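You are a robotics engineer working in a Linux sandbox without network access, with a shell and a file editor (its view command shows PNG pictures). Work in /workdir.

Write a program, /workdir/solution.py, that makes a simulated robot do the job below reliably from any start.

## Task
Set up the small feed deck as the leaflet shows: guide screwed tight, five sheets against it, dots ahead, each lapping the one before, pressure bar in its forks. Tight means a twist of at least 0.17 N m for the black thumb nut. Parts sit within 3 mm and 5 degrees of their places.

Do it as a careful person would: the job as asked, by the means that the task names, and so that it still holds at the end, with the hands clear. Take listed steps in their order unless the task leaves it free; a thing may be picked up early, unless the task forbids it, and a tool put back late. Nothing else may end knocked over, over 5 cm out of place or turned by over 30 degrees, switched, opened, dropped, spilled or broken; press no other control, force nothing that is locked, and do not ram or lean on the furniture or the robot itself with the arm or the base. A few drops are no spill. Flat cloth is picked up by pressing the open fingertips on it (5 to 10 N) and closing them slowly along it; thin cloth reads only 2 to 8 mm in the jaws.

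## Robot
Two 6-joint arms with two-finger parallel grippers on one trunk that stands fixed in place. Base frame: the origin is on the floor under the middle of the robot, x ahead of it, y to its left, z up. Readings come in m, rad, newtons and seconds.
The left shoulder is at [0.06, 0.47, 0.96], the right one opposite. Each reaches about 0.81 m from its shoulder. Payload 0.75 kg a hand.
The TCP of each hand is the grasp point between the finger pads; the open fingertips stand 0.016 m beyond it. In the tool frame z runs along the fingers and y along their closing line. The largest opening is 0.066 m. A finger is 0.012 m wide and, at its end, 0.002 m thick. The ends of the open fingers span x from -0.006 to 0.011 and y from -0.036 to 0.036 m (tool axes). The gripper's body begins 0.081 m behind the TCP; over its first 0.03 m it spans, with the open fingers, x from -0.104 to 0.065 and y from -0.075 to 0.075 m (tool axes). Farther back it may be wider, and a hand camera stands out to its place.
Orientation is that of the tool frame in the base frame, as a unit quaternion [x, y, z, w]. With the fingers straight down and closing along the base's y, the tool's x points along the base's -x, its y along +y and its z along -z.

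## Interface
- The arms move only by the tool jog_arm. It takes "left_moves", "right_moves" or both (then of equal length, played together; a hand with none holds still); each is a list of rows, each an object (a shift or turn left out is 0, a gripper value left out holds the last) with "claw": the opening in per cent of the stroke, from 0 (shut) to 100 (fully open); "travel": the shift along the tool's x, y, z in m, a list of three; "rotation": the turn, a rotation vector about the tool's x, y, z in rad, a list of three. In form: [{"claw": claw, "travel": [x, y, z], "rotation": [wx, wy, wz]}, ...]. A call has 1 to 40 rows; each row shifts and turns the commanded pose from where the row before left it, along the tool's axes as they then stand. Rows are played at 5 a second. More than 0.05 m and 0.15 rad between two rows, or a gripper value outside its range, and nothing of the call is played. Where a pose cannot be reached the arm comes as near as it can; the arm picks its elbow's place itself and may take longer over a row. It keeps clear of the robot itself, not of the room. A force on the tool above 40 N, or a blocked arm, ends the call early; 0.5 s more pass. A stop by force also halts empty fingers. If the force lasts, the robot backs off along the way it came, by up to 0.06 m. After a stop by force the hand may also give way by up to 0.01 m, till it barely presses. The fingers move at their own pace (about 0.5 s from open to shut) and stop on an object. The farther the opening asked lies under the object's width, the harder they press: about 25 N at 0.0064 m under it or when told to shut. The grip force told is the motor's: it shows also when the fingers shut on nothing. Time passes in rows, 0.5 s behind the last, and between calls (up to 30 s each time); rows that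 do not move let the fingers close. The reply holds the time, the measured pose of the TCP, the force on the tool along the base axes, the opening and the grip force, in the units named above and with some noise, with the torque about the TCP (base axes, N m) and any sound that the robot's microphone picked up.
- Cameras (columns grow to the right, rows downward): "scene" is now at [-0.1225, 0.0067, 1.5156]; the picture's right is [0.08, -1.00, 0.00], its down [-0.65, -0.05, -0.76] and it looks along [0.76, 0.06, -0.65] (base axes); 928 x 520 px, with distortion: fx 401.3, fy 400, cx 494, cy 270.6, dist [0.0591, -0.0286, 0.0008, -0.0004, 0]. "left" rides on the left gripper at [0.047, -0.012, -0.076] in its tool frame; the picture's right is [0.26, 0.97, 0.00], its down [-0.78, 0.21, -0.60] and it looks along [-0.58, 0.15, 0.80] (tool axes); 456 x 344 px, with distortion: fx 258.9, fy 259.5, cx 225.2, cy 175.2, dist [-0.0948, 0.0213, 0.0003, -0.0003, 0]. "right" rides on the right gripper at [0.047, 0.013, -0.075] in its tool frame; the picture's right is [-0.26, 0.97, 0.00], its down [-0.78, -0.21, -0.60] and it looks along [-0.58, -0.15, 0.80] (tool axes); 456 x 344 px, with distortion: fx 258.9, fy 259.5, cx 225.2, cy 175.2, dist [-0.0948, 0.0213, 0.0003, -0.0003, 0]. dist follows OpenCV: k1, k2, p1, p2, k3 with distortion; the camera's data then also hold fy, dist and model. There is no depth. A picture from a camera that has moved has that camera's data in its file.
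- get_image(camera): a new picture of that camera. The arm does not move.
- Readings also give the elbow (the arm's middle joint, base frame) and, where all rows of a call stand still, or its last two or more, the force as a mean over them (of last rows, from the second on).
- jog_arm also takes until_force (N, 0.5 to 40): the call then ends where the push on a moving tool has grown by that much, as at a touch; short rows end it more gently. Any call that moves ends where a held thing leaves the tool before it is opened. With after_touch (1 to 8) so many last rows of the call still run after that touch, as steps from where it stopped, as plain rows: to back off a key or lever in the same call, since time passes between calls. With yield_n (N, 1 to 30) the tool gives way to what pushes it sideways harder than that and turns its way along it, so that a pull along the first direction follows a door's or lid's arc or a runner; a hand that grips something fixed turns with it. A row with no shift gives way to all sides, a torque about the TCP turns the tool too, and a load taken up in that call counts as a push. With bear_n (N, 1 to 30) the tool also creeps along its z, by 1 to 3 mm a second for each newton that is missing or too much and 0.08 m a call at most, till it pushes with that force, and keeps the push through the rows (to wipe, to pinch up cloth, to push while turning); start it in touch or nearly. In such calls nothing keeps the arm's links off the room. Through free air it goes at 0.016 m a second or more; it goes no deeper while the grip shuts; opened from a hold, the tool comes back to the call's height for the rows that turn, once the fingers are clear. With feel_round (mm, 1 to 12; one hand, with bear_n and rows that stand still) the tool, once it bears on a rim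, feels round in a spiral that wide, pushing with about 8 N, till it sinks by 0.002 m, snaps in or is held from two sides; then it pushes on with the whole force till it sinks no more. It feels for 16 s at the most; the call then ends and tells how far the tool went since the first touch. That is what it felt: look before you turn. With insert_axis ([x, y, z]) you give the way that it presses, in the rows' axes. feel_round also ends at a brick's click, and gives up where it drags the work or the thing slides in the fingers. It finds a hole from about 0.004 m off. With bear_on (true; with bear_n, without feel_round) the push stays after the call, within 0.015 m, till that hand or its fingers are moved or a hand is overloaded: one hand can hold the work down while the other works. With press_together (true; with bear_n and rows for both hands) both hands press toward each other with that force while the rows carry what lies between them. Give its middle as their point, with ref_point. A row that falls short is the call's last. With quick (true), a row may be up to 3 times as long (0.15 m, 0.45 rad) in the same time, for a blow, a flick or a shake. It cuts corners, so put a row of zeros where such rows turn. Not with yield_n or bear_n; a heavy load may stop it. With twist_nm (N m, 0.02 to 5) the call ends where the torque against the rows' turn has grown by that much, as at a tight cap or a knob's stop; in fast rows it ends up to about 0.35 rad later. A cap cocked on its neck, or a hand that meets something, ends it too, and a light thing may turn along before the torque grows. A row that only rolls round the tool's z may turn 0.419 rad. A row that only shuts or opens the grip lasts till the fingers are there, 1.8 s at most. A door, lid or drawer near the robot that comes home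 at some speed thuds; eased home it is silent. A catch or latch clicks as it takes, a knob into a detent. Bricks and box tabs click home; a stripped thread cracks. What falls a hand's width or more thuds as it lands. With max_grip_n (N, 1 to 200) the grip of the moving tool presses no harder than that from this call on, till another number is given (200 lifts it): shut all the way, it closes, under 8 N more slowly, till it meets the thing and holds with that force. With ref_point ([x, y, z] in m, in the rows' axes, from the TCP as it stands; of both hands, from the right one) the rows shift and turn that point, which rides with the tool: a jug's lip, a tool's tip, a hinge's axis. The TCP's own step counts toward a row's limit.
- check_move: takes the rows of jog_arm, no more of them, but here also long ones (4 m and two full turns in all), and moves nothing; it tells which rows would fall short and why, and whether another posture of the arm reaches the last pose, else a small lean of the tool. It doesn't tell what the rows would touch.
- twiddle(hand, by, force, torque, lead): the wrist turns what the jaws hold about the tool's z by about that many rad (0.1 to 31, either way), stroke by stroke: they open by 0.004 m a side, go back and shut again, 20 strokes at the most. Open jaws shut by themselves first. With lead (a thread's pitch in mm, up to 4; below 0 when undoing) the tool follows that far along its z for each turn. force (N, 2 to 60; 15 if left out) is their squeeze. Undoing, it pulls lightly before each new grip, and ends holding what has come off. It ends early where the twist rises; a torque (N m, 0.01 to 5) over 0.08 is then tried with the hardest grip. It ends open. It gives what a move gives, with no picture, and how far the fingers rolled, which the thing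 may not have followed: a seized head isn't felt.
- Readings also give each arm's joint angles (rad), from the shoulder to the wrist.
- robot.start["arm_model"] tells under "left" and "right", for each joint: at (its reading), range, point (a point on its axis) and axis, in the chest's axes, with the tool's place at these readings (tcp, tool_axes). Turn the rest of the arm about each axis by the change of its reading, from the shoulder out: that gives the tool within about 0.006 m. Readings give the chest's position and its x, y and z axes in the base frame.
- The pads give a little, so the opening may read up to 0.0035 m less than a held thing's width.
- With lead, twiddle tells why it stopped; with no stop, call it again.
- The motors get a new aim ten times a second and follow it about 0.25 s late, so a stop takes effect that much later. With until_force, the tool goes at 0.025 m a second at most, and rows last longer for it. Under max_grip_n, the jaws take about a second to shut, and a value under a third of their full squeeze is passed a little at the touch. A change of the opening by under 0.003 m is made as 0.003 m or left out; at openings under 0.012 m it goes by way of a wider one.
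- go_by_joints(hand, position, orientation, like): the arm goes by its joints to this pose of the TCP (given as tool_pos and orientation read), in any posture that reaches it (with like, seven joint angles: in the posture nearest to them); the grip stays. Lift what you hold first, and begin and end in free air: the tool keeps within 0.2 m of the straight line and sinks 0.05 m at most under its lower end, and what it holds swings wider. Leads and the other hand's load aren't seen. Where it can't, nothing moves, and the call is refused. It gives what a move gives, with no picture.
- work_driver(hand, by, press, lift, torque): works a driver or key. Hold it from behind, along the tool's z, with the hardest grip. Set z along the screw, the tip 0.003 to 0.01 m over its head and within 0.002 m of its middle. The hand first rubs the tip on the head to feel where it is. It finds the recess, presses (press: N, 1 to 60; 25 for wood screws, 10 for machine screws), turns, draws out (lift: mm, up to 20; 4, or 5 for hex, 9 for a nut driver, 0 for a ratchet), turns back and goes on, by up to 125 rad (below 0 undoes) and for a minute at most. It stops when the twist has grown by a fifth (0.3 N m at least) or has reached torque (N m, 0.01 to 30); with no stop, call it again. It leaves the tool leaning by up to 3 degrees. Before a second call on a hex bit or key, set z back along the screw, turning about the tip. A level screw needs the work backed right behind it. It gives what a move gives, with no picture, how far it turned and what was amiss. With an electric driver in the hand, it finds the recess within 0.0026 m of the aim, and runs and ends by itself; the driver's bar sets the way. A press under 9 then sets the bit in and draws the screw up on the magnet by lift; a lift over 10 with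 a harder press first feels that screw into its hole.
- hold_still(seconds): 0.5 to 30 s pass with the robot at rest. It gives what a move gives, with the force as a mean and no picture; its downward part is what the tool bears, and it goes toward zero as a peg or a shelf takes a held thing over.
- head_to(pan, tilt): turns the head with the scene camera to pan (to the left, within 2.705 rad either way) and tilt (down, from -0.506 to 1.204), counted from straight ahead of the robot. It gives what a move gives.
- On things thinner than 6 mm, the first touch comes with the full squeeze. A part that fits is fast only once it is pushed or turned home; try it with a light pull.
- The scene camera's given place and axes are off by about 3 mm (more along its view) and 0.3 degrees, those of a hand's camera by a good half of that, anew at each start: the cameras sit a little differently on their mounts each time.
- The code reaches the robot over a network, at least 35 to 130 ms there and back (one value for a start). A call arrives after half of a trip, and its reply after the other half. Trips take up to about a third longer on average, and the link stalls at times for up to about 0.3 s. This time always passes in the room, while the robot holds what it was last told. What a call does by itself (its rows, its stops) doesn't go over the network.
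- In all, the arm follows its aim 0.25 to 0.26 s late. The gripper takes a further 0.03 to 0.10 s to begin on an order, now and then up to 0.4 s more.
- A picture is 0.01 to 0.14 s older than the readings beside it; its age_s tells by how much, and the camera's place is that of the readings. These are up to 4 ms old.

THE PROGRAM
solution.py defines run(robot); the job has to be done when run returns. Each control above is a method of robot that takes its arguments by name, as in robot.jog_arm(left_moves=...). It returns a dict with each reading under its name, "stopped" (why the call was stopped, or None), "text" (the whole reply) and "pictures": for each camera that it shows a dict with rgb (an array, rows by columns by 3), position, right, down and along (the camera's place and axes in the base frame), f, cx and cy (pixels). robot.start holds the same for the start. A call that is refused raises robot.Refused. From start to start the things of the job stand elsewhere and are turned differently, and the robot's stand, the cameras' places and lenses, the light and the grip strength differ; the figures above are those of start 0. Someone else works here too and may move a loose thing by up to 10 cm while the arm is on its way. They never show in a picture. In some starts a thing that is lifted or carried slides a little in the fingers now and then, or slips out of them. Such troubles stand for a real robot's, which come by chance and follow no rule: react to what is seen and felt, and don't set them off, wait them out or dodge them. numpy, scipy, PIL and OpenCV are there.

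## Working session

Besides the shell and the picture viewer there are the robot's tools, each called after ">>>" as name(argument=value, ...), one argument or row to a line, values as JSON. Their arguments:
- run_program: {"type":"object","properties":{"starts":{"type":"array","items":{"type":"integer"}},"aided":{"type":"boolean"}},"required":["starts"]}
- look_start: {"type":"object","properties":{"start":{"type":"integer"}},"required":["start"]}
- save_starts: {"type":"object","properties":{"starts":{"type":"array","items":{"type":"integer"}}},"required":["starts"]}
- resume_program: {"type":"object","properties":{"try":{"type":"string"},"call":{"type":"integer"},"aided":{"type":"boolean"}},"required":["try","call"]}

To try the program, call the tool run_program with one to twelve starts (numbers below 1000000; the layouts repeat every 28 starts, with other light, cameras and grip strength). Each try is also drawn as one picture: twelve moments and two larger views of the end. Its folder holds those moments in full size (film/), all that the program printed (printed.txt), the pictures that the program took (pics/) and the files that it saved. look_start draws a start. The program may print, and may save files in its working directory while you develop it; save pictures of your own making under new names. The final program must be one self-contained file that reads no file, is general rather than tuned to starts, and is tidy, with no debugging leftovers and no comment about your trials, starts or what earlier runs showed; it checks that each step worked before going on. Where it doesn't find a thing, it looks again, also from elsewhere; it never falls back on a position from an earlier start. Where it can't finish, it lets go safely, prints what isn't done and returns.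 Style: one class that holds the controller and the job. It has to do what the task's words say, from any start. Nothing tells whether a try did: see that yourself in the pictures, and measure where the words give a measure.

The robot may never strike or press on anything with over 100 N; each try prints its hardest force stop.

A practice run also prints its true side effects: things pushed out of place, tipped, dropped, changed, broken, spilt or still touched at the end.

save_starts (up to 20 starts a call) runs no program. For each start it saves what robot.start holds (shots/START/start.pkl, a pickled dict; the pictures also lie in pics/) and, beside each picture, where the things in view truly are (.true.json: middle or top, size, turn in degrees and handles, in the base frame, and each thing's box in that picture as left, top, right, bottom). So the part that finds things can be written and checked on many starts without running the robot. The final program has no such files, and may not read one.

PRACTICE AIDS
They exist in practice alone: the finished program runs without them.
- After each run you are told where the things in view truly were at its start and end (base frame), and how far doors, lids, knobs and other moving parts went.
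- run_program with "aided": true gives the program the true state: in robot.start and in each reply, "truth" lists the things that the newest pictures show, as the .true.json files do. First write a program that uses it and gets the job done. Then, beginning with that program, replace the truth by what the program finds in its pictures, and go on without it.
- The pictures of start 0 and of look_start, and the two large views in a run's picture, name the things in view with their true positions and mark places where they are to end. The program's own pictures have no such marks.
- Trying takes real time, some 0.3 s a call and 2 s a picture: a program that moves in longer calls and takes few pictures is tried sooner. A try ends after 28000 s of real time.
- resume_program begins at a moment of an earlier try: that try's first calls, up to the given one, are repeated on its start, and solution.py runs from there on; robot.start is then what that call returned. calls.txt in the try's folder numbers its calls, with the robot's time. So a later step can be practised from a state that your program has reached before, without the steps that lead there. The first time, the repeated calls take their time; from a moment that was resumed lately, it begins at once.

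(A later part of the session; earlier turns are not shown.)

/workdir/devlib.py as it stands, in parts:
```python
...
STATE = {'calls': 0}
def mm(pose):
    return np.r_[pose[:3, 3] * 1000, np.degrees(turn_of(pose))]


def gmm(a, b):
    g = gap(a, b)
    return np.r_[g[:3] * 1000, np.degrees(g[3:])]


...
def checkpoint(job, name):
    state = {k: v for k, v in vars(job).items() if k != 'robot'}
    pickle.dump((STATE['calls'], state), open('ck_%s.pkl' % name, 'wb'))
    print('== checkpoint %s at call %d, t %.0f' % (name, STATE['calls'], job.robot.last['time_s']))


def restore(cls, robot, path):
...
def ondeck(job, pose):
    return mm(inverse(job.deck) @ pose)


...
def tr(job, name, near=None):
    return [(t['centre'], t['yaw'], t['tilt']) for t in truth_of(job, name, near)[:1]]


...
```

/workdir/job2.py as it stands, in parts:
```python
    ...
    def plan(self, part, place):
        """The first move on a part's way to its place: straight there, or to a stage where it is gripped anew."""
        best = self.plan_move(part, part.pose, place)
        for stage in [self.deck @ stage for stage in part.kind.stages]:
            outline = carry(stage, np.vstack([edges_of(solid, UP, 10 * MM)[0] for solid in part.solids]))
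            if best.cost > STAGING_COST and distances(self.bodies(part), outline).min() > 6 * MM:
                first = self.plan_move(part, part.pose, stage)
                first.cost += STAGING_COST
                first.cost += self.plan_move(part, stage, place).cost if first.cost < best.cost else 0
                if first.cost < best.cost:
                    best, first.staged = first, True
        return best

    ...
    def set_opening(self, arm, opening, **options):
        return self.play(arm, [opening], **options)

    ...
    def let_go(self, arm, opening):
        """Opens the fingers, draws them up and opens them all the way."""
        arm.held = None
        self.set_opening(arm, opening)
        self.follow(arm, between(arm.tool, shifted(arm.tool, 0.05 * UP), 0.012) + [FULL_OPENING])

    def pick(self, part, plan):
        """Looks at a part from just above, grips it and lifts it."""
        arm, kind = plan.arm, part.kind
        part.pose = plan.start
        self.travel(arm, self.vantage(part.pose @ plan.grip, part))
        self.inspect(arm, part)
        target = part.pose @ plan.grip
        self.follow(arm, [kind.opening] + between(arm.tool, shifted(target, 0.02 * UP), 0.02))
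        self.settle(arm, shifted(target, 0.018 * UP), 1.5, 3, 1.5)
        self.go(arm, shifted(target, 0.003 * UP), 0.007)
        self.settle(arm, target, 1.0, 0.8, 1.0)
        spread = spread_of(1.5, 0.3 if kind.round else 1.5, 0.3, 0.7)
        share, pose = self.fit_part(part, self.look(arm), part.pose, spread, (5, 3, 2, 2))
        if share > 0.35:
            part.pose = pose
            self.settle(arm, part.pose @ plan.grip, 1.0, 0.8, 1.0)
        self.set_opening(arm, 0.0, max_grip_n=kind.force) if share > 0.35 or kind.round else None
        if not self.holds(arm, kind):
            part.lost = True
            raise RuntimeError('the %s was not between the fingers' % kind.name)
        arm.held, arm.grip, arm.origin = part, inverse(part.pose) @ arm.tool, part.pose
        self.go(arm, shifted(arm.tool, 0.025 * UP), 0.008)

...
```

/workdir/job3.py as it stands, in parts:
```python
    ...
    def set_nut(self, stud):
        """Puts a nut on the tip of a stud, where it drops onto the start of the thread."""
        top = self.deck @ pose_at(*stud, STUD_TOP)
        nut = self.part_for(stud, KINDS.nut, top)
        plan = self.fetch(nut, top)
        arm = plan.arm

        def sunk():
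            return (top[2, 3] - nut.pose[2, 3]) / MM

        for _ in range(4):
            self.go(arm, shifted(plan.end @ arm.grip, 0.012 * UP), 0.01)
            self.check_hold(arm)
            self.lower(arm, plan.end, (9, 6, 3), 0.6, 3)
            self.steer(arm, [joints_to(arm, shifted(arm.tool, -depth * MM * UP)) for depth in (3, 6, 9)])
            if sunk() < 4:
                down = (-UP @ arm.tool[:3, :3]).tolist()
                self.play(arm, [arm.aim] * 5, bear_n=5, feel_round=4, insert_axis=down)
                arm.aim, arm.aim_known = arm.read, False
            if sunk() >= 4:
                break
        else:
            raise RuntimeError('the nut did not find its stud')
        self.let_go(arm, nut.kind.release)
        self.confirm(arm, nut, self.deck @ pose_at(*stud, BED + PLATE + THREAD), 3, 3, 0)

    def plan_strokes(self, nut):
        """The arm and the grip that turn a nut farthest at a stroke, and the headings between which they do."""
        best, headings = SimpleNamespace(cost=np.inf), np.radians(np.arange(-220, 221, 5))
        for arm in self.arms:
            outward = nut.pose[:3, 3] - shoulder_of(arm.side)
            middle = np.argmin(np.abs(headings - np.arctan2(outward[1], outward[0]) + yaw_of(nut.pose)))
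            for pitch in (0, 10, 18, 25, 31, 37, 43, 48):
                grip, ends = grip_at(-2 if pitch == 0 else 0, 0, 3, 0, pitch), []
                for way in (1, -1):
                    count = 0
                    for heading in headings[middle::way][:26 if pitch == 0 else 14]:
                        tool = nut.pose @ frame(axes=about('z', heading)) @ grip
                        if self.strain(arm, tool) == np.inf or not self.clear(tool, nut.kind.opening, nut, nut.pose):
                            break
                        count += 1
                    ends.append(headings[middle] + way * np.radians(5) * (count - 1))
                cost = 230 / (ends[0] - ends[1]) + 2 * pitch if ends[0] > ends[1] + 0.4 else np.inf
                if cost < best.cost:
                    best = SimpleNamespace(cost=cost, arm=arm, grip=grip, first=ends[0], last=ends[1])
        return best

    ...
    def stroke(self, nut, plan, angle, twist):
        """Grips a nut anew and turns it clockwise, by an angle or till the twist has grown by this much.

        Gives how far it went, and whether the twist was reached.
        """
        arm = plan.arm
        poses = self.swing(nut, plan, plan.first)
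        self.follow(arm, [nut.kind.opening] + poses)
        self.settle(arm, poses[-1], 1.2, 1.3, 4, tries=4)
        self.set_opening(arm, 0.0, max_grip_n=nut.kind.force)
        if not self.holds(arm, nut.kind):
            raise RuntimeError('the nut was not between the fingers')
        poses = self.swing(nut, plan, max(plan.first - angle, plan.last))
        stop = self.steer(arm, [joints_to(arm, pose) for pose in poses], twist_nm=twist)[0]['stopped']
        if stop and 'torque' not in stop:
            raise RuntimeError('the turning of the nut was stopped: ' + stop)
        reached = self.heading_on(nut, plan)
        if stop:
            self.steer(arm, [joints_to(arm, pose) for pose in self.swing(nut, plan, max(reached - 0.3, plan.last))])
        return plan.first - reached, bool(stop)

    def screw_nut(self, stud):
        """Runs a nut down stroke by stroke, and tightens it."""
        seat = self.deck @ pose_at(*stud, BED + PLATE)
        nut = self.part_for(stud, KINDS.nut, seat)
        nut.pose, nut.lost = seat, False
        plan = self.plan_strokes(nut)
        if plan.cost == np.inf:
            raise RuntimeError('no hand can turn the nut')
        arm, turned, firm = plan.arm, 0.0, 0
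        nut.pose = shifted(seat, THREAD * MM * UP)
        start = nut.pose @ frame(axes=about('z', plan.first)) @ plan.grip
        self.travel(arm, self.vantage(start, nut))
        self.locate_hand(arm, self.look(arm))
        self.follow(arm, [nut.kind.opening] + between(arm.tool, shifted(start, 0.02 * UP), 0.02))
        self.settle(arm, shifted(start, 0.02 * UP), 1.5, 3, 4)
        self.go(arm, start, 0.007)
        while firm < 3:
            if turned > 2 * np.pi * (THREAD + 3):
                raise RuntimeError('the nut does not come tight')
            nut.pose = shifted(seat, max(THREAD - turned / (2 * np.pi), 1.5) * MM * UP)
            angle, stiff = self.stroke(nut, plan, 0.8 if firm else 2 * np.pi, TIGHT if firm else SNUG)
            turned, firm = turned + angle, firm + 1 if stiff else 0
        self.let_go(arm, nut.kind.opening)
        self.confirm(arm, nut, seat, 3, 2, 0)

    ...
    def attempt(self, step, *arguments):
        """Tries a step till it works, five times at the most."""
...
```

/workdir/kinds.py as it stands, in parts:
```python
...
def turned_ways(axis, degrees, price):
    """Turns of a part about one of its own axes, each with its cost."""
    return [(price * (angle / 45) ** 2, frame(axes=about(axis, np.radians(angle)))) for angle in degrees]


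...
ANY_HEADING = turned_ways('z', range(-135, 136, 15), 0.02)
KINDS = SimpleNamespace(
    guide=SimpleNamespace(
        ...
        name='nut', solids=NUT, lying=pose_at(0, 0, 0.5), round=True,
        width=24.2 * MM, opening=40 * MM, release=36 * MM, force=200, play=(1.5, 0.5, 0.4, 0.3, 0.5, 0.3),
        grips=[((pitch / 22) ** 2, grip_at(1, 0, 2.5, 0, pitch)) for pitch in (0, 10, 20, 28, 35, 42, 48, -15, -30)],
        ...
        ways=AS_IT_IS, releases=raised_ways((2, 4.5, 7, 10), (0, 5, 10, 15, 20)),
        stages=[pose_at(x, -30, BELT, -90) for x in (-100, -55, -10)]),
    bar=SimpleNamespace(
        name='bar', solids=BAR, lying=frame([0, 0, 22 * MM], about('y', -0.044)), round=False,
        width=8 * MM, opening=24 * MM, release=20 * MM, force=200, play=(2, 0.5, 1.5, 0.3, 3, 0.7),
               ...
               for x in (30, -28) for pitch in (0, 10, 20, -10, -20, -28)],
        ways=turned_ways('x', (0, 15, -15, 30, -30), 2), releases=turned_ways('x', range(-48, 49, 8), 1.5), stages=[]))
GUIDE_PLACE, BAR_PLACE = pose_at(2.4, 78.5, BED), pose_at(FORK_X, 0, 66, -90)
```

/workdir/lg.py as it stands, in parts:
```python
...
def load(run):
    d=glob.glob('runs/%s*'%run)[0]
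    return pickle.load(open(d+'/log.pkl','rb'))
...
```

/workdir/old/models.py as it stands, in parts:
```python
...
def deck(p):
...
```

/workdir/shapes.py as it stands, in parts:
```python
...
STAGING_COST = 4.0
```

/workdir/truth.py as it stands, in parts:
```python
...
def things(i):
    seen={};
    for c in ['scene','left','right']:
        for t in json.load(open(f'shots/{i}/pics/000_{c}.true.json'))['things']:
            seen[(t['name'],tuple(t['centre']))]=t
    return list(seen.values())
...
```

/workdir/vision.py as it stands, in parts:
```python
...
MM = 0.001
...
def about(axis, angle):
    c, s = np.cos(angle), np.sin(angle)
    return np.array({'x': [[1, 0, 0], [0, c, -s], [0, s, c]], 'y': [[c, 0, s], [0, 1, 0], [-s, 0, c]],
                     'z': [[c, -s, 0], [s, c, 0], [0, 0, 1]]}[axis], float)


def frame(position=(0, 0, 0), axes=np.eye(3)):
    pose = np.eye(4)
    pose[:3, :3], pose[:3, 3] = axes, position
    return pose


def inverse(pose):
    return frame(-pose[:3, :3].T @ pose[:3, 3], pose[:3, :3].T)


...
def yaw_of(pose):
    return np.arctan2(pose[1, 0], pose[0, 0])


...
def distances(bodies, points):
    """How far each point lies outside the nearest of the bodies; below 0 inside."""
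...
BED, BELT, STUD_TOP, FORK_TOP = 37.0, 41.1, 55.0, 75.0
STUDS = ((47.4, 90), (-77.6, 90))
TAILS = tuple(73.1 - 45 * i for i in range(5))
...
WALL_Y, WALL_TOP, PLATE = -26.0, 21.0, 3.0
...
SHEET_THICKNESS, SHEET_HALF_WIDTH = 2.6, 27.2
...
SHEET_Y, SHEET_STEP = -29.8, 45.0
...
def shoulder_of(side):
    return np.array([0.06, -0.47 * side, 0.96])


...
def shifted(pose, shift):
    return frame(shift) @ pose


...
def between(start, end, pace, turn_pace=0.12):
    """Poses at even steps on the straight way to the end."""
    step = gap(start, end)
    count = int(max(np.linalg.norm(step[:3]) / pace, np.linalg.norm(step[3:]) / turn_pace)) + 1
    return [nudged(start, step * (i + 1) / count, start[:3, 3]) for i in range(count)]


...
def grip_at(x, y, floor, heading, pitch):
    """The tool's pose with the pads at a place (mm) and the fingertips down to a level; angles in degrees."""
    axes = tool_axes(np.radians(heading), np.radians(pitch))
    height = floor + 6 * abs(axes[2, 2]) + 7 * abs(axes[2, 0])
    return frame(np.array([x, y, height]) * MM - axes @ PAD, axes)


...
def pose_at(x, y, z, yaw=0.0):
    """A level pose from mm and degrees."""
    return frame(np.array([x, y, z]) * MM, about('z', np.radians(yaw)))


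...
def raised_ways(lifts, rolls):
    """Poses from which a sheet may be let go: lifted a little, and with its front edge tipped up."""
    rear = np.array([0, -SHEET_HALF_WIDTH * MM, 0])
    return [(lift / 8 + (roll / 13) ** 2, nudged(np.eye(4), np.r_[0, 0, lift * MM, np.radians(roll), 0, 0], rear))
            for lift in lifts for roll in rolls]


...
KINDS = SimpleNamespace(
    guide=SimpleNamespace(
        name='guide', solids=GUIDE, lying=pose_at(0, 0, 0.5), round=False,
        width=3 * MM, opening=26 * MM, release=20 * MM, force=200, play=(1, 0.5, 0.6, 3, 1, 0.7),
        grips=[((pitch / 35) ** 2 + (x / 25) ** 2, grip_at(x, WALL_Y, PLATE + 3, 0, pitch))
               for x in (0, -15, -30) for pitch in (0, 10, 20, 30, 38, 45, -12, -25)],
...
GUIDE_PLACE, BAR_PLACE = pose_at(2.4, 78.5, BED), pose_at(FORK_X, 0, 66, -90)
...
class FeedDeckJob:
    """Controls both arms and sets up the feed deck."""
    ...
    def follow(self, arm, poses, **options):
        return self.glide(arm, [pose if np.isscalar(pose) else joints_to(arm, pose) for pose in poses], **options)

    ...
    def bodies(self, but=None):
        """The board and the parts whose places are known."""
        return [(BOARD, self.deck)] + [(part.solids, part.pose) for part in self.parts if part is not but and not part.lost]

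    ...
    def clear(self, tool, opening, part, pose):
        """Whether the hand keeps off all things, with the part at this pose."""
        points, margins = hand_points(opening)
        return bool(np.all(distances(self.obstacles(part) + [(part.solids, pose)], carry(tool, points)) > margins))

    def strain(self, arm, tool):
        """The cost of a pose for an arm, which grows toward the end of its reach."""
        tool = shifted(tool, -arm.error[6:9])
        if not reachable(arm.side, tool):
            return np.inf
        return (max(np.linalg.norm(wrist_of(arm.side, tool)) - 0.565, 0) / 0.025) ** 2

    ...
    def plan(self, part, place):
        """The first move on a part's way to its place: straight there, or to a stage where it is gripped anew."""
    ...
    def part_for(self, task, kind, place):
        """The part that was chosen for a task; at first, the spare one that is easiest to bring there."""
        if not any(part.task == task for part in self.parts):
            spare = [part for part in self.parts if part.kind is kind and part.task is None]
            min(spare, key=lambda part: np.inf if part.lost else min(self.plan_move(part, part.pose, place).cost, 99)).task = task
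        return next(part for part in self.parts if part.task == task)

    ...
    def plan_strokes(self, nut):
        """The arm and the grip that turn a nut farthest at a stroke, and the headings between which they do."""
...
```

```bash
cd /workdir && cat devlib.py build.sh truth.py lg.py zoom.py a2.py; cat e16.py
```

```text
# ================================================================ development only
import pickle, time, copy, traceback, os
np.set_printoptions(suppress=True, precision=2, linewidth=200)
LOG = []      # pictures
STATE = {'calls': 0}


def mm(pose):
    return np.r_[pose[:3, 3] * 1000, np.degrees(turn_of(pose))]


def gmm(a, b):
    g = gap(a, b)
    return np.r_[g[:3] * 1000, np.degrees(g[3:])]


class Spy:
    def __init__(self, robot):
        self._r = robot
        self.start = robot.start
        self.Refused = robot.Refused
        self.last = robot.start
        self.truth = robot.start.get('truth')

    def __getattr__(self, name):
        f = getattr(self._r, name)

        def call(**kw):
            r = f(**kw)
            STATE['calls'] += 1
            if 'truth' in r:
                self.truth = r['truth']
            if name == 'get_image':
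                LOG.append(dict(call=STATE['calls'], cam=kw['camera'], picture=r['pictures'][kw['camera']], truth=r.get('truth'), fits=[],
                                last={k: v for k, v in self.last.items() if k not in ('pictures', 'truth', 'text')}))
            elif 'time_s' in r:
                self.last = r
                if r.get('stopped'):
                    print('   [%d] %s stopped: %s' % (STATE['calls'], name, r['stopped']))
                if 'sound' in r and r['sound']:
                    print('   [%d] sound: %s' % (STATE['calls'], r['sound']))
            return r
        return call


_fit_edges = fit_edges


def fit_edges(view, fitted, others, pivot, spread, *a, **k):
    r = _fit_edges(view, fitted, others, pivot, spread, *a, **k)
    for i in range(len(LOG) - 1, max(-1, len(LOG) - 8), -1):
        e = LOG[i]
        if e['picture']['rgb'].shape == view.rgb.shape and np.array_equal(e['picture']['rgb'][::40, ::40], view.rgb[::40, ::40]):
            name = next((n for n in ('DECK', 'GUIDE', 'NUT', 'SHEET', 'BAR') if len(globals()[n]) == len(fitted[0][0]) and np.allclose(globals()[n][0].high, fitted[0][0][0].high)), '?')
            e['fits'].append(dict(name=name, pose=view.pose.copy(), hidden=view.hidden, fitted=copy.deepcopy([p for _, p in fitted]), step=r.step, share=r.share, count=r.count,
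                                  pivot=np.array(pivot), spread=spread,
                                  px=(r.edges.pixels + r.edges.normals * (r.offsets - r.misses)[:, None]) if hasattr(r, 'edges') else np.zeros((0, 2)), good=getattr(r, 'good', [])))
            if STATE.get('verbose', True):
                print('      pic %d %s fit %s share %.2f n %d rms %.2f step %s sd %s' % (i, e['cam'], name, r.share, r.count, r.rms, np.r_[r.step[:3] * 1000, np.degrees(r.step[3:])],
                      np.sqrt(np.diag(r.spread)) * np.r_[[1000] * 3, [57.3] * 3]))
            break
    return r


def checkpoint(job, name):
    state = {k: v for k, v in vars(job).items() if k != 'robot'}
    pickle.dump((STATE['calls'], state), open('ck_%s.pkl' % name, 'wb'))
    print('== checkpoint %s at call %d, t %.0f' % (name, STATE['calls'], job.robot.last['time_s']))


def restore(cls, robot, path):
    job = cls.__new__(cls)
    STATE['calls'], state = pickle.load(open(path, 'rb'))
    vars(job).update(state)
    job.robot = robot
    for p in job.parts:
        p.kind = getattr(KINDS, p.kind.name)
        p.solids = p.kind.solids
    return job


def part_of(job, name, i=0):
    return [p for p in job.parts if p.kind.name == name][i]


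def ondeck(job, pose):
    return mm(inverse(job.deck) @ pose)


def truth_of(job, name, near=None):
    T = [t for t in (job.robot.truth or []) if name in t['name']]
    if near is not None:
        T.sort(key=lambda t: np.linalg.norm(np.array(t['centre']) - near))
    return T


def run(robot):
    spy = Spy(robot)
    t0 = time.process_time()
    try:
        dev_run(spy)
    except Exception:
        traceback.print_exc()
        print(traceback.format_exc()[-1500:])
    finally:
        pickle.dump(LOG, open('log.pkl', 'wb'))
        print('calls %d pictures %d cpu %.0f t %.0f' % (STATE['calls'], len(LOG), time.process_time() - t0, spy.last['time_s']))


def tr(job, name, near=None):
    return [(t['centre'], t['yaw'], t['tilt']) for t in truth_of(job, name, near)[:1]]


def status(job, arm, tag, pic=True, stud=1):
    if pic:
        job.look(arm)
    r = job.robot.last
    n = job.on_deck(*STUDS[stud], STUD_TOP)
    print(tag, 'nut', gmm(n, arm.tool @ inverse(arm.grip)), 'lead z %.1f' % gmm(arm.read, arm.aim)[2], 'F', arm.force, 'Tz', r[arm.name + '_wrist_torque'][2], 'w', arm.width, tr(job, 'nut', n[:3, 3]))
#!/bin/sh
# usage: build.sh exp.py  (dev build)   |   build.sh (final build)
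cd /workdir
cat core.py shapes.py arm.py kinds.py job[0-9].py > vision.py
if [ -n "$1" ]; then cat vision.py devlib.py "$@" > solution.py; else cat vision.py main.py > solution.py; fi
python3 -c "import ast;ast.parse(open('solution.py').read())" && wc -l solution.py
import json,numpy as np
def things(i):
    seen={};
    for c in ['scene','left','right']:
        for t in json.load(open(f'shots/{i}/pics/000_{c}.true.json'))['things']:
            seen[(t['name'],tuple(t['centre']))]=t
    return list(seen.values())
if __name__=='__main__':
  for i in range(28):
    T=things(i); d=[t for t in T if t['name']=='small feed deck'][0]
    a=np.radians(d['yaw']+90); Rm=np.array([[np.cos(a),np.sin(a)],[-np.sin(a),np.cos(a)]])
    f=lambda n:[np.round(Rm@(np.array(t['centre'][:2])-d['centre'][:2])*1000).astype(int).tolist() for t in T if t['name']==n]
    st=np.array(d['centre'][:2])+Rm.T@[0.04,0.095]
    print(i,d['centre'],d['yaw'],'g',f('aluminium guide'),'b',f('pressure bar'),'n',f('black thumb nut'),'s',f('small tag sheet')[:1],len(f('small tag sheet')),'reach L %.3f R %.3f'%(np.hypot(*(st-[0.06,0.47])),np.hypot(*(st-[0.06,-0.47]))), set(t['name'] for t in T)-{'small feed deck','aluminium guide','pressure bar','black thumb nut','small tag sheet','feed deck board','feed deck leaflet','folded red t-shirt'} or '')
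"""python3 lg.py RUN "[idx]" scale cols [nofit]: mosaic of logged pictures with fits"""
import pickle,sys,cv2,numpy as np,glob
from show import mosaic
def load(run):
    d=glob.glob('runs/%s*'%run)[0]
    return pickle.load(open(d+'/log.pkl','rb'))
def render(e,sc,fits=True,txt=''):
    im=cv2.resize(np.ascontiguousarray(e['picture']['rgb'][:,:,::-1]),None,fx=sc,fy=sc,interpolation=cv2.INTER_CUBIC)
    if fits:
        for f in e['fits']:
            for u,g in zip(f['px'],f['good']):
                cv2.circle(im,tuple(int(a*16) for a in (u+0.5)*sc-0.5),12,(0,255,0) if g else (0,0,255),-1,cv2.LINE_AA,4)
    if e['cam']!='scene': im=np.ascontiguousarray(im[::-1,::-1])
    cv2.putText(im,txt,(5,18),0,0.6,(0,255,255),2)
    return im
if __name__=='__main__':
    log=load(sys.argv[1])
    if len(sys.argv)==2: print([(i,l['call'],l['cam'][0],''.join(f['name'][0] for f in l['fits'])) for i,l in enumerate(log)]); sys.exit()
    idx=eval(sys.argv[2]); sc=float(sys.argv[3]); cols=int(sys.argv[4])
    mosaic([render(log[i],sc if log[i]['cam']!='scene' or len(idx)==1 else sc/2,len(sys.argv)<6,'%d c%d %s'%(i%len(log),log[i]['call'],log[i]['cam'])) for i in idx],cols)
"""python3 zoom.py RUN "[idx]" x y half scale cols gamma : crops (upright coordinates)"""
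import sys,cv2,numpy as np
from lg import load,render
from show import mosaic
log=load(sys.argv[1]); idx=eval(sys.argv[2]); x,y,h=map(int,sys.argv[3:6]); sc=float(sys.argv[6]); cols=int(sys.argv[7]); g=float(sys.argv[8])
ims=[]
for i in idx:
    e=dict(log[i]); e['picture']=dict(e['picture'],rgb=np.uint8(255*(e['picture']['rgb']/255.)**g))
    im=render(e,sc,len(sys.argv)>9)
    im=np.ascontiguousarray(im[max(0,int((y-h)*sc)):int((y+h)*sc),max(0,int((x-h)*sc)):int((x+h)*sc)])
    cv2.putText(im,str(i),(5,18),0,0.6,(0,255,255),2); ims.append(im)
mosaic(ims,cols)
from vision import *
from lg import *
import time
np.set_printoptions(suppress=True,precision=1,linewidth=200)
for s in (12,15,0,16,4,10):
    e=load('017_start%d'%s)[0]; view=make_view(e['picture'])
    deck=pickle.load(open('runs/017_start%d/ck_cal.pkl'%s,'rb'))[1]['deck']
    print('start',s)
    for name,solids,z,count,tilt in (('guide',GUIDE,0,2,0),('bar',BAR,21,2,-0.044),('nut',NUT,0,5,0),('sheet',SHEET,9.4,7,0)):
        t=time.time()
        g=deck@frame([0.01,0,z*MM],about('y',tilt))
        out=[]
        for p in search_level(view,solids,g,[(BOARD,deck)],(0.22,0.45),[0] if name=='nut' else np.radians([0,-4,4]),1.5,count):
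            f=fit_edges(view,[(solids,p)],[(BOARD,deck),(DECK,deck)],p[:3,3],spread_of(4,1,0.5,3),(3,2.5,2,2),3*MM)
            p=nudged(p,f.step,p[:3,3])
            T=[np.linalg.norm(np.array(t['centre'][:2])-p[:2,3]) for t in e['truth'] if name in t['name']]
            out.append('%.0f:%.2f/%d'%(min(T)*1000,f.share,f.count))
        print('  ',name,out,'%.1fs'%(time.time()-t))


def dev_run(robot):
    job = restore(FeedDeckJob, robot, '/workdir/runs/023_start10/ck_guide.pkl')
    np.set_printoptions(precision=1)
    other, arm = job.arms

    def off(tag):
        print(tag, 'off', 1000 * (joints_for(1, arm.aim) - joints_for(1, arm.read)), 'lead', 1000 * arm.lead, gmm(arm.aim, arm.read))

    def centre():
        res = []
        for s in (1, -1):
            q = joints_for(1, arm.aim)
            job.play(arm, [forward(1, q - s * 0.04)[0], forward(1, q)[0], forward(1, q)[0]])
            res.append(1000 * (joints_for(1, arm.aim) - joints_for(1, arm.read)))
        print('   centre', np.mean(res, 0), 'half', (res[0] - res[1]) / 2)

    job.cross(arm, frame([0.45, -0.12, 0.88], tool_axes(0.7, 0.3)))
    off('start')
    centre()
    for k in range(2):
        target = shifted(arm.aim, [0, 0, 0.002])
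        q = joints_for(1, arm.read)
        t0 = robot.last['time_s']
        r = job.take_in(arm, robot.go_by_joints(hand='right', position=target[:3, 3].tolist(), orientation=Rotation.from_matrix(target[:3, :3]).as_quat().tolist(), like=robot.last['right_joint angles']))
        arm.aim = target
        print([l for l in r['text'].split('\n') if not l.startswith(('left_', 'right_', 'chest', 'head'))], r['time_s'] - t0)
        off('gbj')
        centre()
    r = job.play(arm, [arm.aim @ frame(axes=about('z', 0.14 * (i + 1))) for i in range(10)], twist_nm=0.02)
    arm.aim = arm.read
    off('stopped')
    centre()
    r = job.play(arm, [shifted(arm.aim, [0, 0, 0.02])], until_force=0.5)
    arm.aim = arm.read
    off('stopped')
    centre()
```

```bash
cd /workdir && python3 -c "
from truth import things
for t in things(10): print(t)
" | cut -c1-260
cat > p1.py <<'EOF'
from vision import *
from truth import things
import time,sys,pickle
np.set_printoptions(suppress=True,precision=1,linewidth=200)
class R: pass
def make(i):
    r=R(); r.start=pickle.load(open('shots/%d/start.pkl'%i,'rb'))
    job=FeedDeckJob(r)
    T=things(i); d=[t for t in T if t['name']=='small feed deck'][0]
    job.deck=frame([d['centre'][0],d['centre'][1],0.736],about('z',np.radians(d['yaw']+90)))
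    for name,kind,count in (('small tag sheet',KINDS.sheet,5),('pressure bar',KINDS.bar,1),('aluminium guide',KINDS.guide,1),('black thumb nut',KINDS.nut,2)):
        L=[t for t in T if t['name']==name]
        for t in L:
            pose=job.deck@kind.lying
            pose[:2,3]=t['centre'][:2]
            job.parts.append(SimpleNamespace(kind=kind,solids=kind.solids,pose=pose,lost=False,task=None))
        if len(L)!=count: print('   missing',name,len(L))
    return job
def desc(p):
    if p.cost==np.inf: return 'INF'
    tool=p.end@p.grip
    return '%s%.1f/%d%s'%(p.arm.name[0],p.cost,np.degrees(np.arccos(-tool[2,2])),'S' if p.staged else '')
def move(job,task,kind,place):
    part=job.part_for(task,kind,place); out=''
    for _ in range(3):
        p=job.plan(part,place); out+=desc(p)
        if p.cost==np.inf: break
        part.pose=p.place
        if not p.staged: break
        out+='>'
    part.pose=place
    return part,out
if __name__=='__main__':
  for i in eval(sys.argv[1]):
    job=make(i); t=time.time(); o=[]
    o.append('G '+move(job,'guide',KINDS.guide,job.deck@GUIDE_PLACE)[1])
    for stud in STUDS:
        try:
            nut,s=move(job,stud,KINDS.nut,job.deck@pose_at(*stud,STUD_TOP))
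        except Exception as e:
            o.append('N ?'); continue
        nut.pose=job.deck@pose_at(*stud,BED+PLATE)
        p=job.plan_strokes(nut)
        o.append('N '+s+(' [%s p%d %d]'%(p.arm.name[0],np.degrees(np.arccos(-p.grip[2,2])),np.degrees(p.first-p.last)) if p.cost<np.inf else ' [INF]'))
    for k in range(5):
        lap = np.arcsin(SHEET_THICKNESS / SHEET_STEP) if k else 0.0
        place = job.deck @ pose_at(TAILS[k] + SHEET_HALF_WIDTH, SHEET_Y, BELT, -90)
        place = place @ raised_ways([0], [np.degrees(lap)])[0][1]
        try: o.append('S '+move(job,k,KINDS.sheet,place)[1])
        except Exception as e: o.append('S ?')
    o.append('B '+move(job,'bar',KINDS.bar,job.deck@BAR_PLACE)[1])
    print(i,job.deck[:2,3]*1000,' '.join(o),'%.0fs'%(time.time()-t),flush=True)
EOF
./build.sh && (OMP_NUM_THREADS=1 python3 p1.py "range(0,14)" > /tmp/p1a.txt 2>&1 & OMP_NUM_THREADS=1 python3 p1.py "range(14,28)" > /tmp/p1b.txt 2>&1; wait; cat /tmp/p1a.txt /tmp/p1b.txt)
```

```text
{'name': 'small feed deck', 'centre': [0.377, -0.1, 0.774], 'size': [0.26, 0.29, 0.076], 'yaw': -90.0, 'tilt': 0, 'foot_top_z': [0.736, 0.812], 'box': [107, -9, 326, 187]}
{'name': 'aluminium guide', 'centre': [0.372, -0.295, 0.746], 'size': [0.055, 0.22, 0.021], 'yaw': -90.0, 'tilt': 0, 'foot_top_z': [0.736, 0.757], 'box': [66, 46, 164, 164]}
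{'name': 'small tag sheet', 'centre': [0.312, 0.09, 0.746], 'size': [0.16, 0.054, 0.003], 'yaw': 2.0, 'tilt': 0, 'foot_top_z': [0.745, 0.748], 'box': [331, -9, 377, 76]}
{'name': 'small tag sheet', 'centre': [0.312, 0.174, 0.746], 'size': [0.16, 0.054, 0.003], 'yaw': -1.0, 'tilt': 0, 'foot_top_z': [0.745, 0.748], 'box': [385, -6, 440, 65]}
{'name': 'small tag sheet', 'centre': [0.312, 0.258, 0.746], 'size': [0.16, 0.054, 0.003], 'yaw': 1.0, 'tilt': 0, 'foot_top_z': [0.745, 0.748], 'box': [444, -3, 460, 52]}
{'name': 'small tag sheet', 'centre': [0.492, 0.148, 0.746], 'size': [0.16, 0.054, 0.003], 'yaw': -2.0, 'tilt': 0, 'foot_top_z': [0.745, 0.748], 'box': [371, 70, 410, 104]}
{'name': 'small tag sheet', 'centre': [0.492, 0.232, 0.746], 'size': [0.16, 0.054, 0.003], 'yaw': 1.0, 'tilt': 0, 'foot_top_z': [0.745, 0.748], 'box': [416, 57, 462, 109]}
{'name': 'pressure bar', 'centre': [0.402, -0.449, 0.758], 'size': [0.244, 0.044, 0.044], 'yaw': 0.0, 'tilt': 3, 'foot_top_z': [0.735, 0.781], 'box': [10, 93, 83, 178]}
{'name': 'black thumb nut', 'centre': [0.233, -0.258, 0.743], 'size': [0.025, 0.025, 0.014], 'yaw': 98.0, 'tilt': 0, 'foot_top_z': [0.736, 0.75], 'box': [88, 15, 108, 37]}
{'name': 'black thumb nut', 'centre': [0.512, -0.304, 0.743], 'size': [0.025, 0.025, 0.014], 'yaw': -109.0, 'tilt': 0, 'foot_top_z': [0.736, 0.75], 'box': [148, 172, 158, 184]}
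{'name': 'feed deck board', 'centre': [0.482, -0.1, 0.742], 'size': [0.8, 0.56, 0.024], 'yaw': -90.0, 'tilt': 0, 'foot_top_z': [0.73, 0.754], 'box': [-12, -2, 462, 249]}
1368 solution.py
0 [544. -93.] G r1.3/19 N r3.5/35 [l p48 64] N r0.6/14 [r p18 130] S INF S INF S l7.0/45 S l3.9/41 S l2.3/41 B r1.3/33 3s
1 [491.   3.] G r2.9/45 N r5.3/19S>l0.4/10 [l p10 119] N r1.7/27 [l p0 249] S l4.4/42 S l1.8/40 S l1.0/32 S l0.6/17 S l0.5/14 B r1.4/37 5s
2 [434. -50.] G r0.3/19 N r1.6/27 [l p10 130] N r0.2/10 [l p0 249] S l3.8/42 S l1.6/40 S l1.0/32 S l0.7/23 S l0.5/17 B r0.3/18 5s
3 [ 527. -150.] G r0.2/10 N r1.6/27 [r p30 95] N r0.2/10 [r p0 249] S INF S INF S INF S INF S l4.2/41 B r0.5/24 3s
4 [ 451. -153.] G r0.0/0 N r0.2/10 [r p10 130] N r0.0/0 [r p0 249] S r1.2/17 S INF S l5.4/43 S l3.4/40 S l2.1/40 B r0.0/7 4s
5 [477. -43.] G r0.9/29 N r2.8/35 [l p25 125] N r0.6/14 [l p0 249] S l6.2/43 S l2.8/41 S l1.5/40 S l1.0/23 S l0.6/17 B r0.6/25 5s
6 [ 394. -141.] G r0.0/0 N r0.0/0 [r p0 249] N r0.3/10 [l p0 249] S r0.9/15 S l3.8/41 S l2.5/41 S l1.5/40 S l1.1/32 B r0.0/0 6s
7 [450. -98.] G r0.1/10 N r0.9/19 [r p25 110] N r0.0/0 [l p0 249] S INF S l4.0/41 S l2.3/41 S l1.4/40 S l1.0/32 B r0.2/12 5s
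8 [402.  57.] G r4.2/10S>l0.1/10 N r4.0/0S>l0.0/0 [l p0 249] N r1.9/27 [l p0 249] S l1.0/15 S l0.5/8 S l0.4/8 S l0.4/8 S l0.4/8 B r0.9/30 5s
9 [385. -95.] G r0.0/0 N r0.2/10 [l p10 130] N r0.4/10 [l p0 249] S r2.3/24 S l1.6/40 S l1.1/32 S l0.9/23 S l0.7/23 B r0.0/0 5s
10 [ 377. -100.] G r0.0/0 N r0.2/10 [r p0 249] N r0.5/14 [l p0 249] S r1.9/24 S l1.6/40 S l1.1/32 S l0.9/23 S l0.7/23 B r0.0/0 6s
11 [447. -47.] G r0.4/19 N r1.9/27 [l p10 119] N r0.2/10 [l p0 249] S l4.3/41 S l1.9/40 S l1.1/32 S l0.8/23 S l0.5/17 B r0.3/18 5s
12 [ 575. -100.] G r1.4/29 N r4.6/42 [l p48 25] N r0.9/19 [r p25 115] S INF S INF S INF S l6.8/45 S l3.8/41 B r2.0/48 3s
13 [453.   4.] G r2.3/38 N r4.0/42 [l p0 249] N r1.3/19 [l p0 249] S l2.5/41 S l1.1/32 S l0.7/17 S l0.5/14 S l0.4/8 B r0.9/33 4s
14 [476. -95.] G r0.3/10 N r1.6/27 [r p30 99] N r0.2/10 [l p0 249] S INF S l5.5/43 S l3.2/41 S l1.6/40 S l1.1/32 B r0.3/18 5s
15 [377.  50.] G r4.1/0S>l0.1/0 N r3.8/42 [l p0 249] N r1.9/29 [l p0 249] S l0.9/15 S l0.4/8 S l0.4/8 S l0.4/8 S l0.4/8 B r0.6/25 6s
16 [493.  51.] G r5.7/29S>l1.0/29 N r4.4/10S>l0.2/10 [l p0 249] N r3.4/35 [l p0 249] S l2.7/41 S l1.1/32 S l0.6/17 S l0.5/14 S l0.4/8 B INF 4s
17 [377.   0.] G r0.7/19 N r1.8/27 [l p0 249] N r0.5/10 [l p0 249] S l1.2/24 S l0.5/17 S l0.5/14 S l0.4/8 S l0.4/8 B r0.2/12 4s
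18 [ 493. -145.] G r0.1/10 N r0.9/19 [r p25 110] N r0.0/0 [r p0 249] S INF S INF S INF S l4.4/41 S l3.0/40 B r0.2/15 4s
19 [427. -50.] G r0.3/19 N r1.6/27 [l p10 130] N r0.2/10 [l p0 249] S l3.4/42 S l1.5/40 S l1.0/32 S l0.7/17 S l0.5/14 B r0.2/12 5s
20 [441. -44.] G r0.5/19 N r1.9/27 [l p10 130] N r0.3/10 [l p0 249] S l4.0/42 S l1.7/40 S l1.0/32 S l0.7/23 S l0.5/14 B r0.3/18 5s
21 [482.  57.] G r5.5/29S>l0.7/29 N r5.0/14S>l0.2/10 [l p0 249] N r3.6/35 [l p0 249] S l2.5/35 S l0.9/23 S l0.5/14 S l0.4/8 S l0.4/8 B r2.3/51 4s
22 [451. -41.] G r0.7/29 N r2.1/29 [l p18 130] N r0.5/10 [l p0 249] S l4.6/42 S l2.0/40 S l1.1/32 S l0.7/23 S l0.5/14 B r0.3/18 5s
23 [527. -50.] G r1.7/38 N r4.4/42 [l p37 90] N r1.0/19 [l p0 249] S INF S l6.6/45 S l3.4/43 S l1.7/40 S l1.1/32 B r1.3/41 4s
24 [379.  -1.] G r0.7/19 N r1.8/27 [l p0 249] N r0.5/14 [l p0 249] S l1.2/24 S l0.5/17 S l0.5/14 S l0.4/8 S l0.4/8 B r0.2/12 5s
25 [377.   0.] G r0.7/19 N r1.8/27 [l p0 249] N r0.5/14 [l p0 249] S l1.2/24 S l0.5/17 S l0.5/14 S l0.4/8 S l0.4/8 B r0.2/12 5s
26 [427.   0.] G r1.4/38 N r2.9/35 [l p0 249] N r0.8/14 [l p0 249] S l1.8/33 S l0.8/23 S l0.5/17 S l0.5/14 S l0.4/8 B r0.5/25 5s
27 [475. -95.] G r0.2/10 N r1.6/27 [r p30 99] N r0.2/10 [l p0 249] S INF S l5.4/43 S l3.2/41 S l1.6/40 S l1.1/32 B r0.3/18 4s
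```

```bash
cd /workdir && cat > p2.py <<'EOF'
from p1 import *
for i in (12,0,23,3):
    job=make(i)
    g=job.part_for('guide',KINDS.guide,job.deck@GUIDE_PLACE); g.pose=job.deck@GUIDE_PLACE
    nut=[p for p in job.parts if p.kind is KINDS.nut][0]; nut.pose=job.deck@pose_at(*STUDS[0],BED+PLATE)
    print('start',i)
    for arm in job.arms:
        outward = nut.pose[:3, 3] - shoulder_of(arm.side); mid=np.arctan2(outward[1], outward[0]) - yaw_of(nut.pose)
        for pitch in (25,31,37,40,43,46,49,52):
            grip=grip_at(0,0,3,0,pitch); s=''
            for h in np.radians(np.arange(-70,71,2.5)):
                tool = nut.pose @ frame(axes=about('z', mid+h)) @ grip
                r=job.strain(arm,tool)<np.inf; c=job.clear(tool,0.04,nut,nut.pose)
                s+='#' if r and c else 'c' if r else '.' if c else ' '
            print(arm.name[0],pitch,s)
EOF
python3 p2.py
```

```text
start 12
l 25 .........................................................
l 31 .  ......................................................
l 37        ............................................      
l 40        ..........................................        
l 43       ..........................................         
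l 46       ...................#######................         
l 49      .................#############..........            
l 52       ...............###############.........            
r 25 .........................................................
r 31 .........................................................
r 37 ...................                 .....................
r 40 .................         ccccc        ..................
r 43 ................      ccccccccccccc    ..................
r 46 ................    ccccccccccccccccc   .................
r 49 .............     ccccccccccccccccccccc        ....      
r 52 .............     cccccccc     cccccccc         ...      
start 0
l 25 .........................................................
l 31 ..  .....................................................
l 37         ............#################...............     
l 40         .........#######################..........       
l 43        .........#########################........        
l 46        ........###########################.......        
l 49       ........############.....############...           
l 52        .......##########.........##########...           
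r 25 .........................................................
r 31 .........................................................
r 37 ...................cccccccccccccccc###...................
r 40 ................ ccccccccccccccccccccc##.................
r 43 ...............#ccccccccccccccccccccccc###...............
r 46 ..............##ccccccccccccccccccccccc####..............
r 49 ............. cccccccccccc     cccccccccccc    ....      
r 52 ............ ccccccccccc         ccccccccccc   ...       
start 23
l 25 ..................#####################..................
l 31    .........#################################............
l 37       ...#######################################..       
l 40       ..########################################c        
l 43       ..#######################################cc        
l 46      ...#################.......###############cc        
l 49      ...###############...........##########ccccc        
l 52      ...###############...........##########ccccc        
r 25 .........................................................
r 31 .........................................................
r 37 ................                 ........................
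r 40 ..............          ccccccccc   .....................
r 43 ..............       ccccccccccccccc ................... 
r 46 ..............     cccccccccccccccccc#.................. 
r 49 ...........       ccccccccccccccccccccc     .....        
r 52 ..........       ccccccccc     ccccccccc     ...         
start 3
l 25 .........................................................
l 31 ...  ....................................................
l 37          ............................................    
l 40          .........................................       
l 43         ..........................................       
l 46         ..................#####...................       
l 49        ................###########.............          
l 52         .............###############..........           
r 25 .............###############################.............
r 31 .........#######################################.........
r 37 .......############ccccccccccccccccc##############.......
r 40 ......###########cccccccccccccccccccccc############......
r 43 ......##########cccccccccc     cccccccc############......
r 46 ......##########cccccccc         ccccccc###########......
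r 49 ......#######cccccccccc           ccccccccccccc####      
r 52 ......#######cccccccccc           cccccccccccccc###      
```

```bash
cd /workdir && python3 - <<'EOF'
import re
s=open('kinds.py').read()
s=s.replace("stages=[pose_at(x, -30, BELT, -90) for x in (-100, -55, -10)]","stages=[pose_at(x, -36, BELT, -90) for x in (-100, -55, -10)]")
s=s.replace("""        ways=turned_ways('x', (0, 15, -15, 30, -30), 2), releases=turned_ways('x', range(-48, 49, 8), 1.5), stages=[]))""",
"""        ways=turned_ways('x', (0, 15, -15, 30, -30), 2), releases=turned_ways('x', range(-48, 49, 8), 1.5),
        stages=[pose_at(-40, y, 0) @ BAR_LYING for y in (-230, -290)]))""")
s=s.replace("lying=frame([0, 0, 22 * MM], about('y', -0.044))","lying=BAR_LYING")
s=s.replace("KINDS = SimpleNamespace(","BAR_LYING = frame([0, 0, 22 * MM], about('y', -0.044))\nKINDS = SimpleNamespace(")
s=s.replace("width=24.2 * MM, opening=40 * MM, release=36 * MM","width=24.2 * MM, opening=40 * MM, release=34 * MM")
open('kinds.py','w').write(s)
s=open('job2.py').read()
s=s.replace("""            if best.cost > STAGING_COST and distances(self.bodies(part), outline).min() > 6 * MM:""",
"""            if best.cost > STAGING_COST and distances(self.bodies(part)[1:], outline).min() > 4 * MM:""")
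s=s.replace("""        self.set_opening(arm, 0.0, max_grip_n=kind.force) if share > 0.35 or kind.round else None
""","""        if share > 0.35 or kind.round:
            self.set_opening(arm, 0.0, max_grip_n=kind.force)
""")
open('job2.py','w').write(s)
s=open('job3.py').read()
s=s.replace("np.radians(np.arange(-220, 221, 5))","np.arange(-70, 71) * pace").replace("        best, headings = SimpleNamespace(cost=np.inf), ","        pace = np.radians(3)\n        best, headings = SimpleNamespace(cost=np.inf), ")
s=s.replace("for pitch in (0, 10, 18, 25, 31, 37, 43, 48):","for pitch in (0, 10, 18, 25, 31, 37, 43, 48, 52, 56):")
s=s.replace("[:26 if pitch == 0 else 14]","[:42 if pitch == 0 else 23]").replace("way * np.radians(5) * (count - 1)","way * pace * (count - 1)")
s=s.replace("self.clear(tool, nut.kind.opening, nut, nut.pose)","self.clear(tool, nut.kind.release, nut, nut.pose)")
s=s.replace("self.follow(arm, [nut.kind.opening] + poses)","self.follow(arm, [nut.kind.release] + poses)")
s=s.replace("self.let_go(arm, nut.kind.opening)","self.let_go(arm, nut.kind.release)")
s=s.replace("self.follow(arm, [nut.kind.opening] + between(arm.tool, shifted(start","self.follow(arm, [nut.kind.release] + between(arm.tool, shifted(start")
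open('job3.py','w').write(s)
EOF
./build.sh && (OMP_NUM_THREADS=1 python3 p1.py "[0,3,4,7,12,14,1]" > /tmp/p1a.txt 2>&1 & OMP_NUM_THREADS=1 python3 p1.py "[16,18,21,23,27,5,2]" > /tmp/p1b.txt 2>&1; wait; cat /tmp/p1a.txt /tmp/p1b.txt)
cat > full.py <<'EOF'


RESUME = None
UPTO = 99
STATE['verbose'] = True


def report(job):
    for p in job.parts:
        if not p.lost and job.deck is not None:
            print('   %s %s %s' % (p.kind.name, p.task, ondeck(job, p.pose)))


def traced(cls, names):
    def wrap(name):
        f = getattr(cls, name)

        def g(self, *a, **k):
            c0 = STATE['calls']
            try:
                r = f(self, *a, **k)
            except Exception as e:
                print('  [%d-%d] %s raised %s' % (c0, STATE['calls'], name, e))
                raise
            extra = ''
            arm = next((x for x in a if isinstance(x, SimpleNamespace) and hasattr(x, 'side')), None)
            if name == 'settle':
                extra = '%s %s' % (r, gmm(a[1], arm.tool))
            elif name in ('plan',):
                extra = 'inf' if r.cost == np.inf else '%s cost %.1f staged %s grip %s end %s' % (r.arm.name, r.cost, r.staged, mm(r.grip), ondeck(self, r.end))
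            elif name == 'plan_strokes':
                extra = 'inf' if r.cost == np.inf else '%s pitch %.0f from %.0f to %.0f' % (r.arm.name, np.degrees(np.arccos(-r.grip[2, 2])), np.degrees(r.first), np.degrees(r.last))
            elif name == 'stroke':
                p = a[1]
                last = self.robot.last
                extra = 'turned %.0f %s w %.1f miss %s F %s T %s' % (np.degrees(r[0]), r[1], 1000 * p.arm.width, 1000 * ((p.arm.tool @ inverse(p.grip))[:3, 3] - a[0].pose[:3, 3]), last[p.arm.name + '_wrist_force'], last[p.arm.name + '_wrist_torque'])
            elif name in ('check_hold', 'lower'):
                last = self.robot.last
                extra = 'held %s w %.1f F %s' % (ondeck(self, arm.held.pose), 1000 * arm.width, last[arm.name + '_wrist_force'])
            elif name in ('inspect', 'confirm'):
                extra = '%s %s' % (a[1].kind.name, ondeck(self, a[1].pose))
                if self.robot.truth:
                    extra += ' est %s true %s' % (1000 * a[1].pose[:3, 3], tr(self, a[1].kind.name, a[1].pose[:3, 3]))
            elif name in ('droop', 'locate_hand'):
                extra = str(r)
            print('  [%d-%d] %s %s' % (c0, STATE['calls'], name, extra))
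            return r
        setattr(cls, name, g)
    for name in names:
        wrap(name)


traced(FeedDeckJob, 'settle plan plan_strokes stroke check_hold lower inspect confirm droop pick let_go search recover travel'.split())


def dev_run(robot):
    job, first = FeedDeckJob(robot) if not RESUME else restore(FeedDeckJob, robot, RESUME[0]), RESUME[1] if RESUME else 0
    steps = job.steps()
    done = []
    for i, step in list(enumerate(steps))[first:UPTO]:
        print('#### step %d %s' % (i, step[0]))
        if not job.attempt(*step[1:]):
            break
        done.append(i)
        if i == 0:
            print('deck', mm(job.deck))
            report(job)
        checkpoint(job, str(i + 1))
    job.attempt(job.withdraw)
    report(job)
    print('done', done)
EOF
./build.sh full.py
```

```text
1372 solution.py
0 [544. -93.] G r1.3/19 N r3.5/35 [l p48 69] N r0.6/14 [r p18 132] S l9.4/40S>r3.3/35 S l7.2/40S>r1.1/32 S l6.6/40S>r0.5/14 S l3.9/41 S l2.3/41 B r1.3/33 7s
3 [ 527. -150.] G r0.2/10 N r1.6/27 [r p30 96] N r0.2/10 [r p0 246] S r6.7/40S>r1.3/24 S l8.6/41S>r0.4/8 S l8.5/41S>r0.4/8 S l8.5/41S>r0.4/8 S l4.2/41 B r0.5/24 7s
4 [ 451. -153.] G r0.0/0 N r0.2/10 [r p10 132] N r0.0/0 [r p0 246] S r1.2/17 S l6.5/40S>r0.4/8 S l5.4/43 S l3.4/40 S l2.1/40 B r0.0/7 7s
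7 [450. -98.] G r0.1/10 N r0.9/19 [r p25 111] N r0.0/0 [l p0 246] S l5.8/32S>r0.9/9 S l4.0/41 S l2.3/41 S l1.4/40 S l1.0/32 B r0.2/12 8s
12 [ 575. -100.] G r1.4/29 N r4.6/42 [l p52 36] N r0.9/19 [r p25 117] S INF S l9.1/41S>r1.7/34 S l8.0/41S>r0.6/17 S l6.8/45 S l3.8/41 B r2.0/48 5s
14 [476. -95.] G r0.3/10 N r1.6/27 [r p30 96] N r0.2/10 [l p0 246] S l6.1/32S>r0.9/15 S l5.5/43 S l3.2/41 S l1.6/40 S l1.1/32 B r0.3/18 7s
1 [491.   3.] G r2.9/45 N r5.3/19S>l0.4/10 [l p10 126] N r1.7/27 [l p0 246] S l4.4/42 S l1.8/40 S l1.0/32 S l0.6/17 S l0.5/14 B r1.4/37 6s
16 [493.  51.] G r5.7/29S>l1.0/29 N r4.4/10S>l0.2/10 [l p0 246] N r3.4/35 [l p0 246] S l2.7/41 S l1.1/32 S l0.6/17 S l0.5/14 S l0.4/8 B r6.6/12S>r2.5/51 6s
18 [ 493. -145.] G r0.1/10 N r0.9/19 [r p25 114] N r0.0/0 [r p0 246] S r6.0/32S>r0.9/15 S l7.0/40S>r0.4/8 S l7.0/40S>r0.4/8 S l4.4/41 S l3.0/40 B r0.2/15 8s
21 [482.  57.] G r5.5/29S>l0.7/29 N r5.0/14S>l0.2/10 [l p0 246] N r3.6/35 [l p0 246] S l2.5/35 S l0.9/23 S l0.5/14 S l0.4/8 S l0.4/8 B r2.3/51 5s
23 [527. -50.] G r1.7/38 N r4.4/42 [l p37 93] N r1.0/19 [l p0 246] S l8.1/32S>r3.1/42 S l6.1/32S>r1.1/32 S l3.4/43 S l1.7/40 S l1.1/32 B r1.3/41 7s
27 [475. -95.] G r0.2/10 N r1.6/27 [r p30 96] N r0.2/10 [l p0 246] S l6.1/32S>r0.9/15 S l5.4/43 S l3.2/41 S l1.6/40 S l1.1/32 B r0.3/18 8s
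5 [477. -43.] G r0.9/29 N r2.8/35 [l p25 123] N r0.6/14 [l p0 246] S l6.0/21S>r1.5/24 S l2.8/41 S l1.5/40 S l1.0/23 S l0.6/17 B r0.6/25 7s
2 [434. -50.] G r0.3/19 N r1.6/27 [l p10 132] N r0.2/10 [l p0 246] S l3.8/42 S l1.6/40 S l1.0/32 S l0.7/23 S l0.5/17 B r0.3/18 6s
1560 solution.py
```

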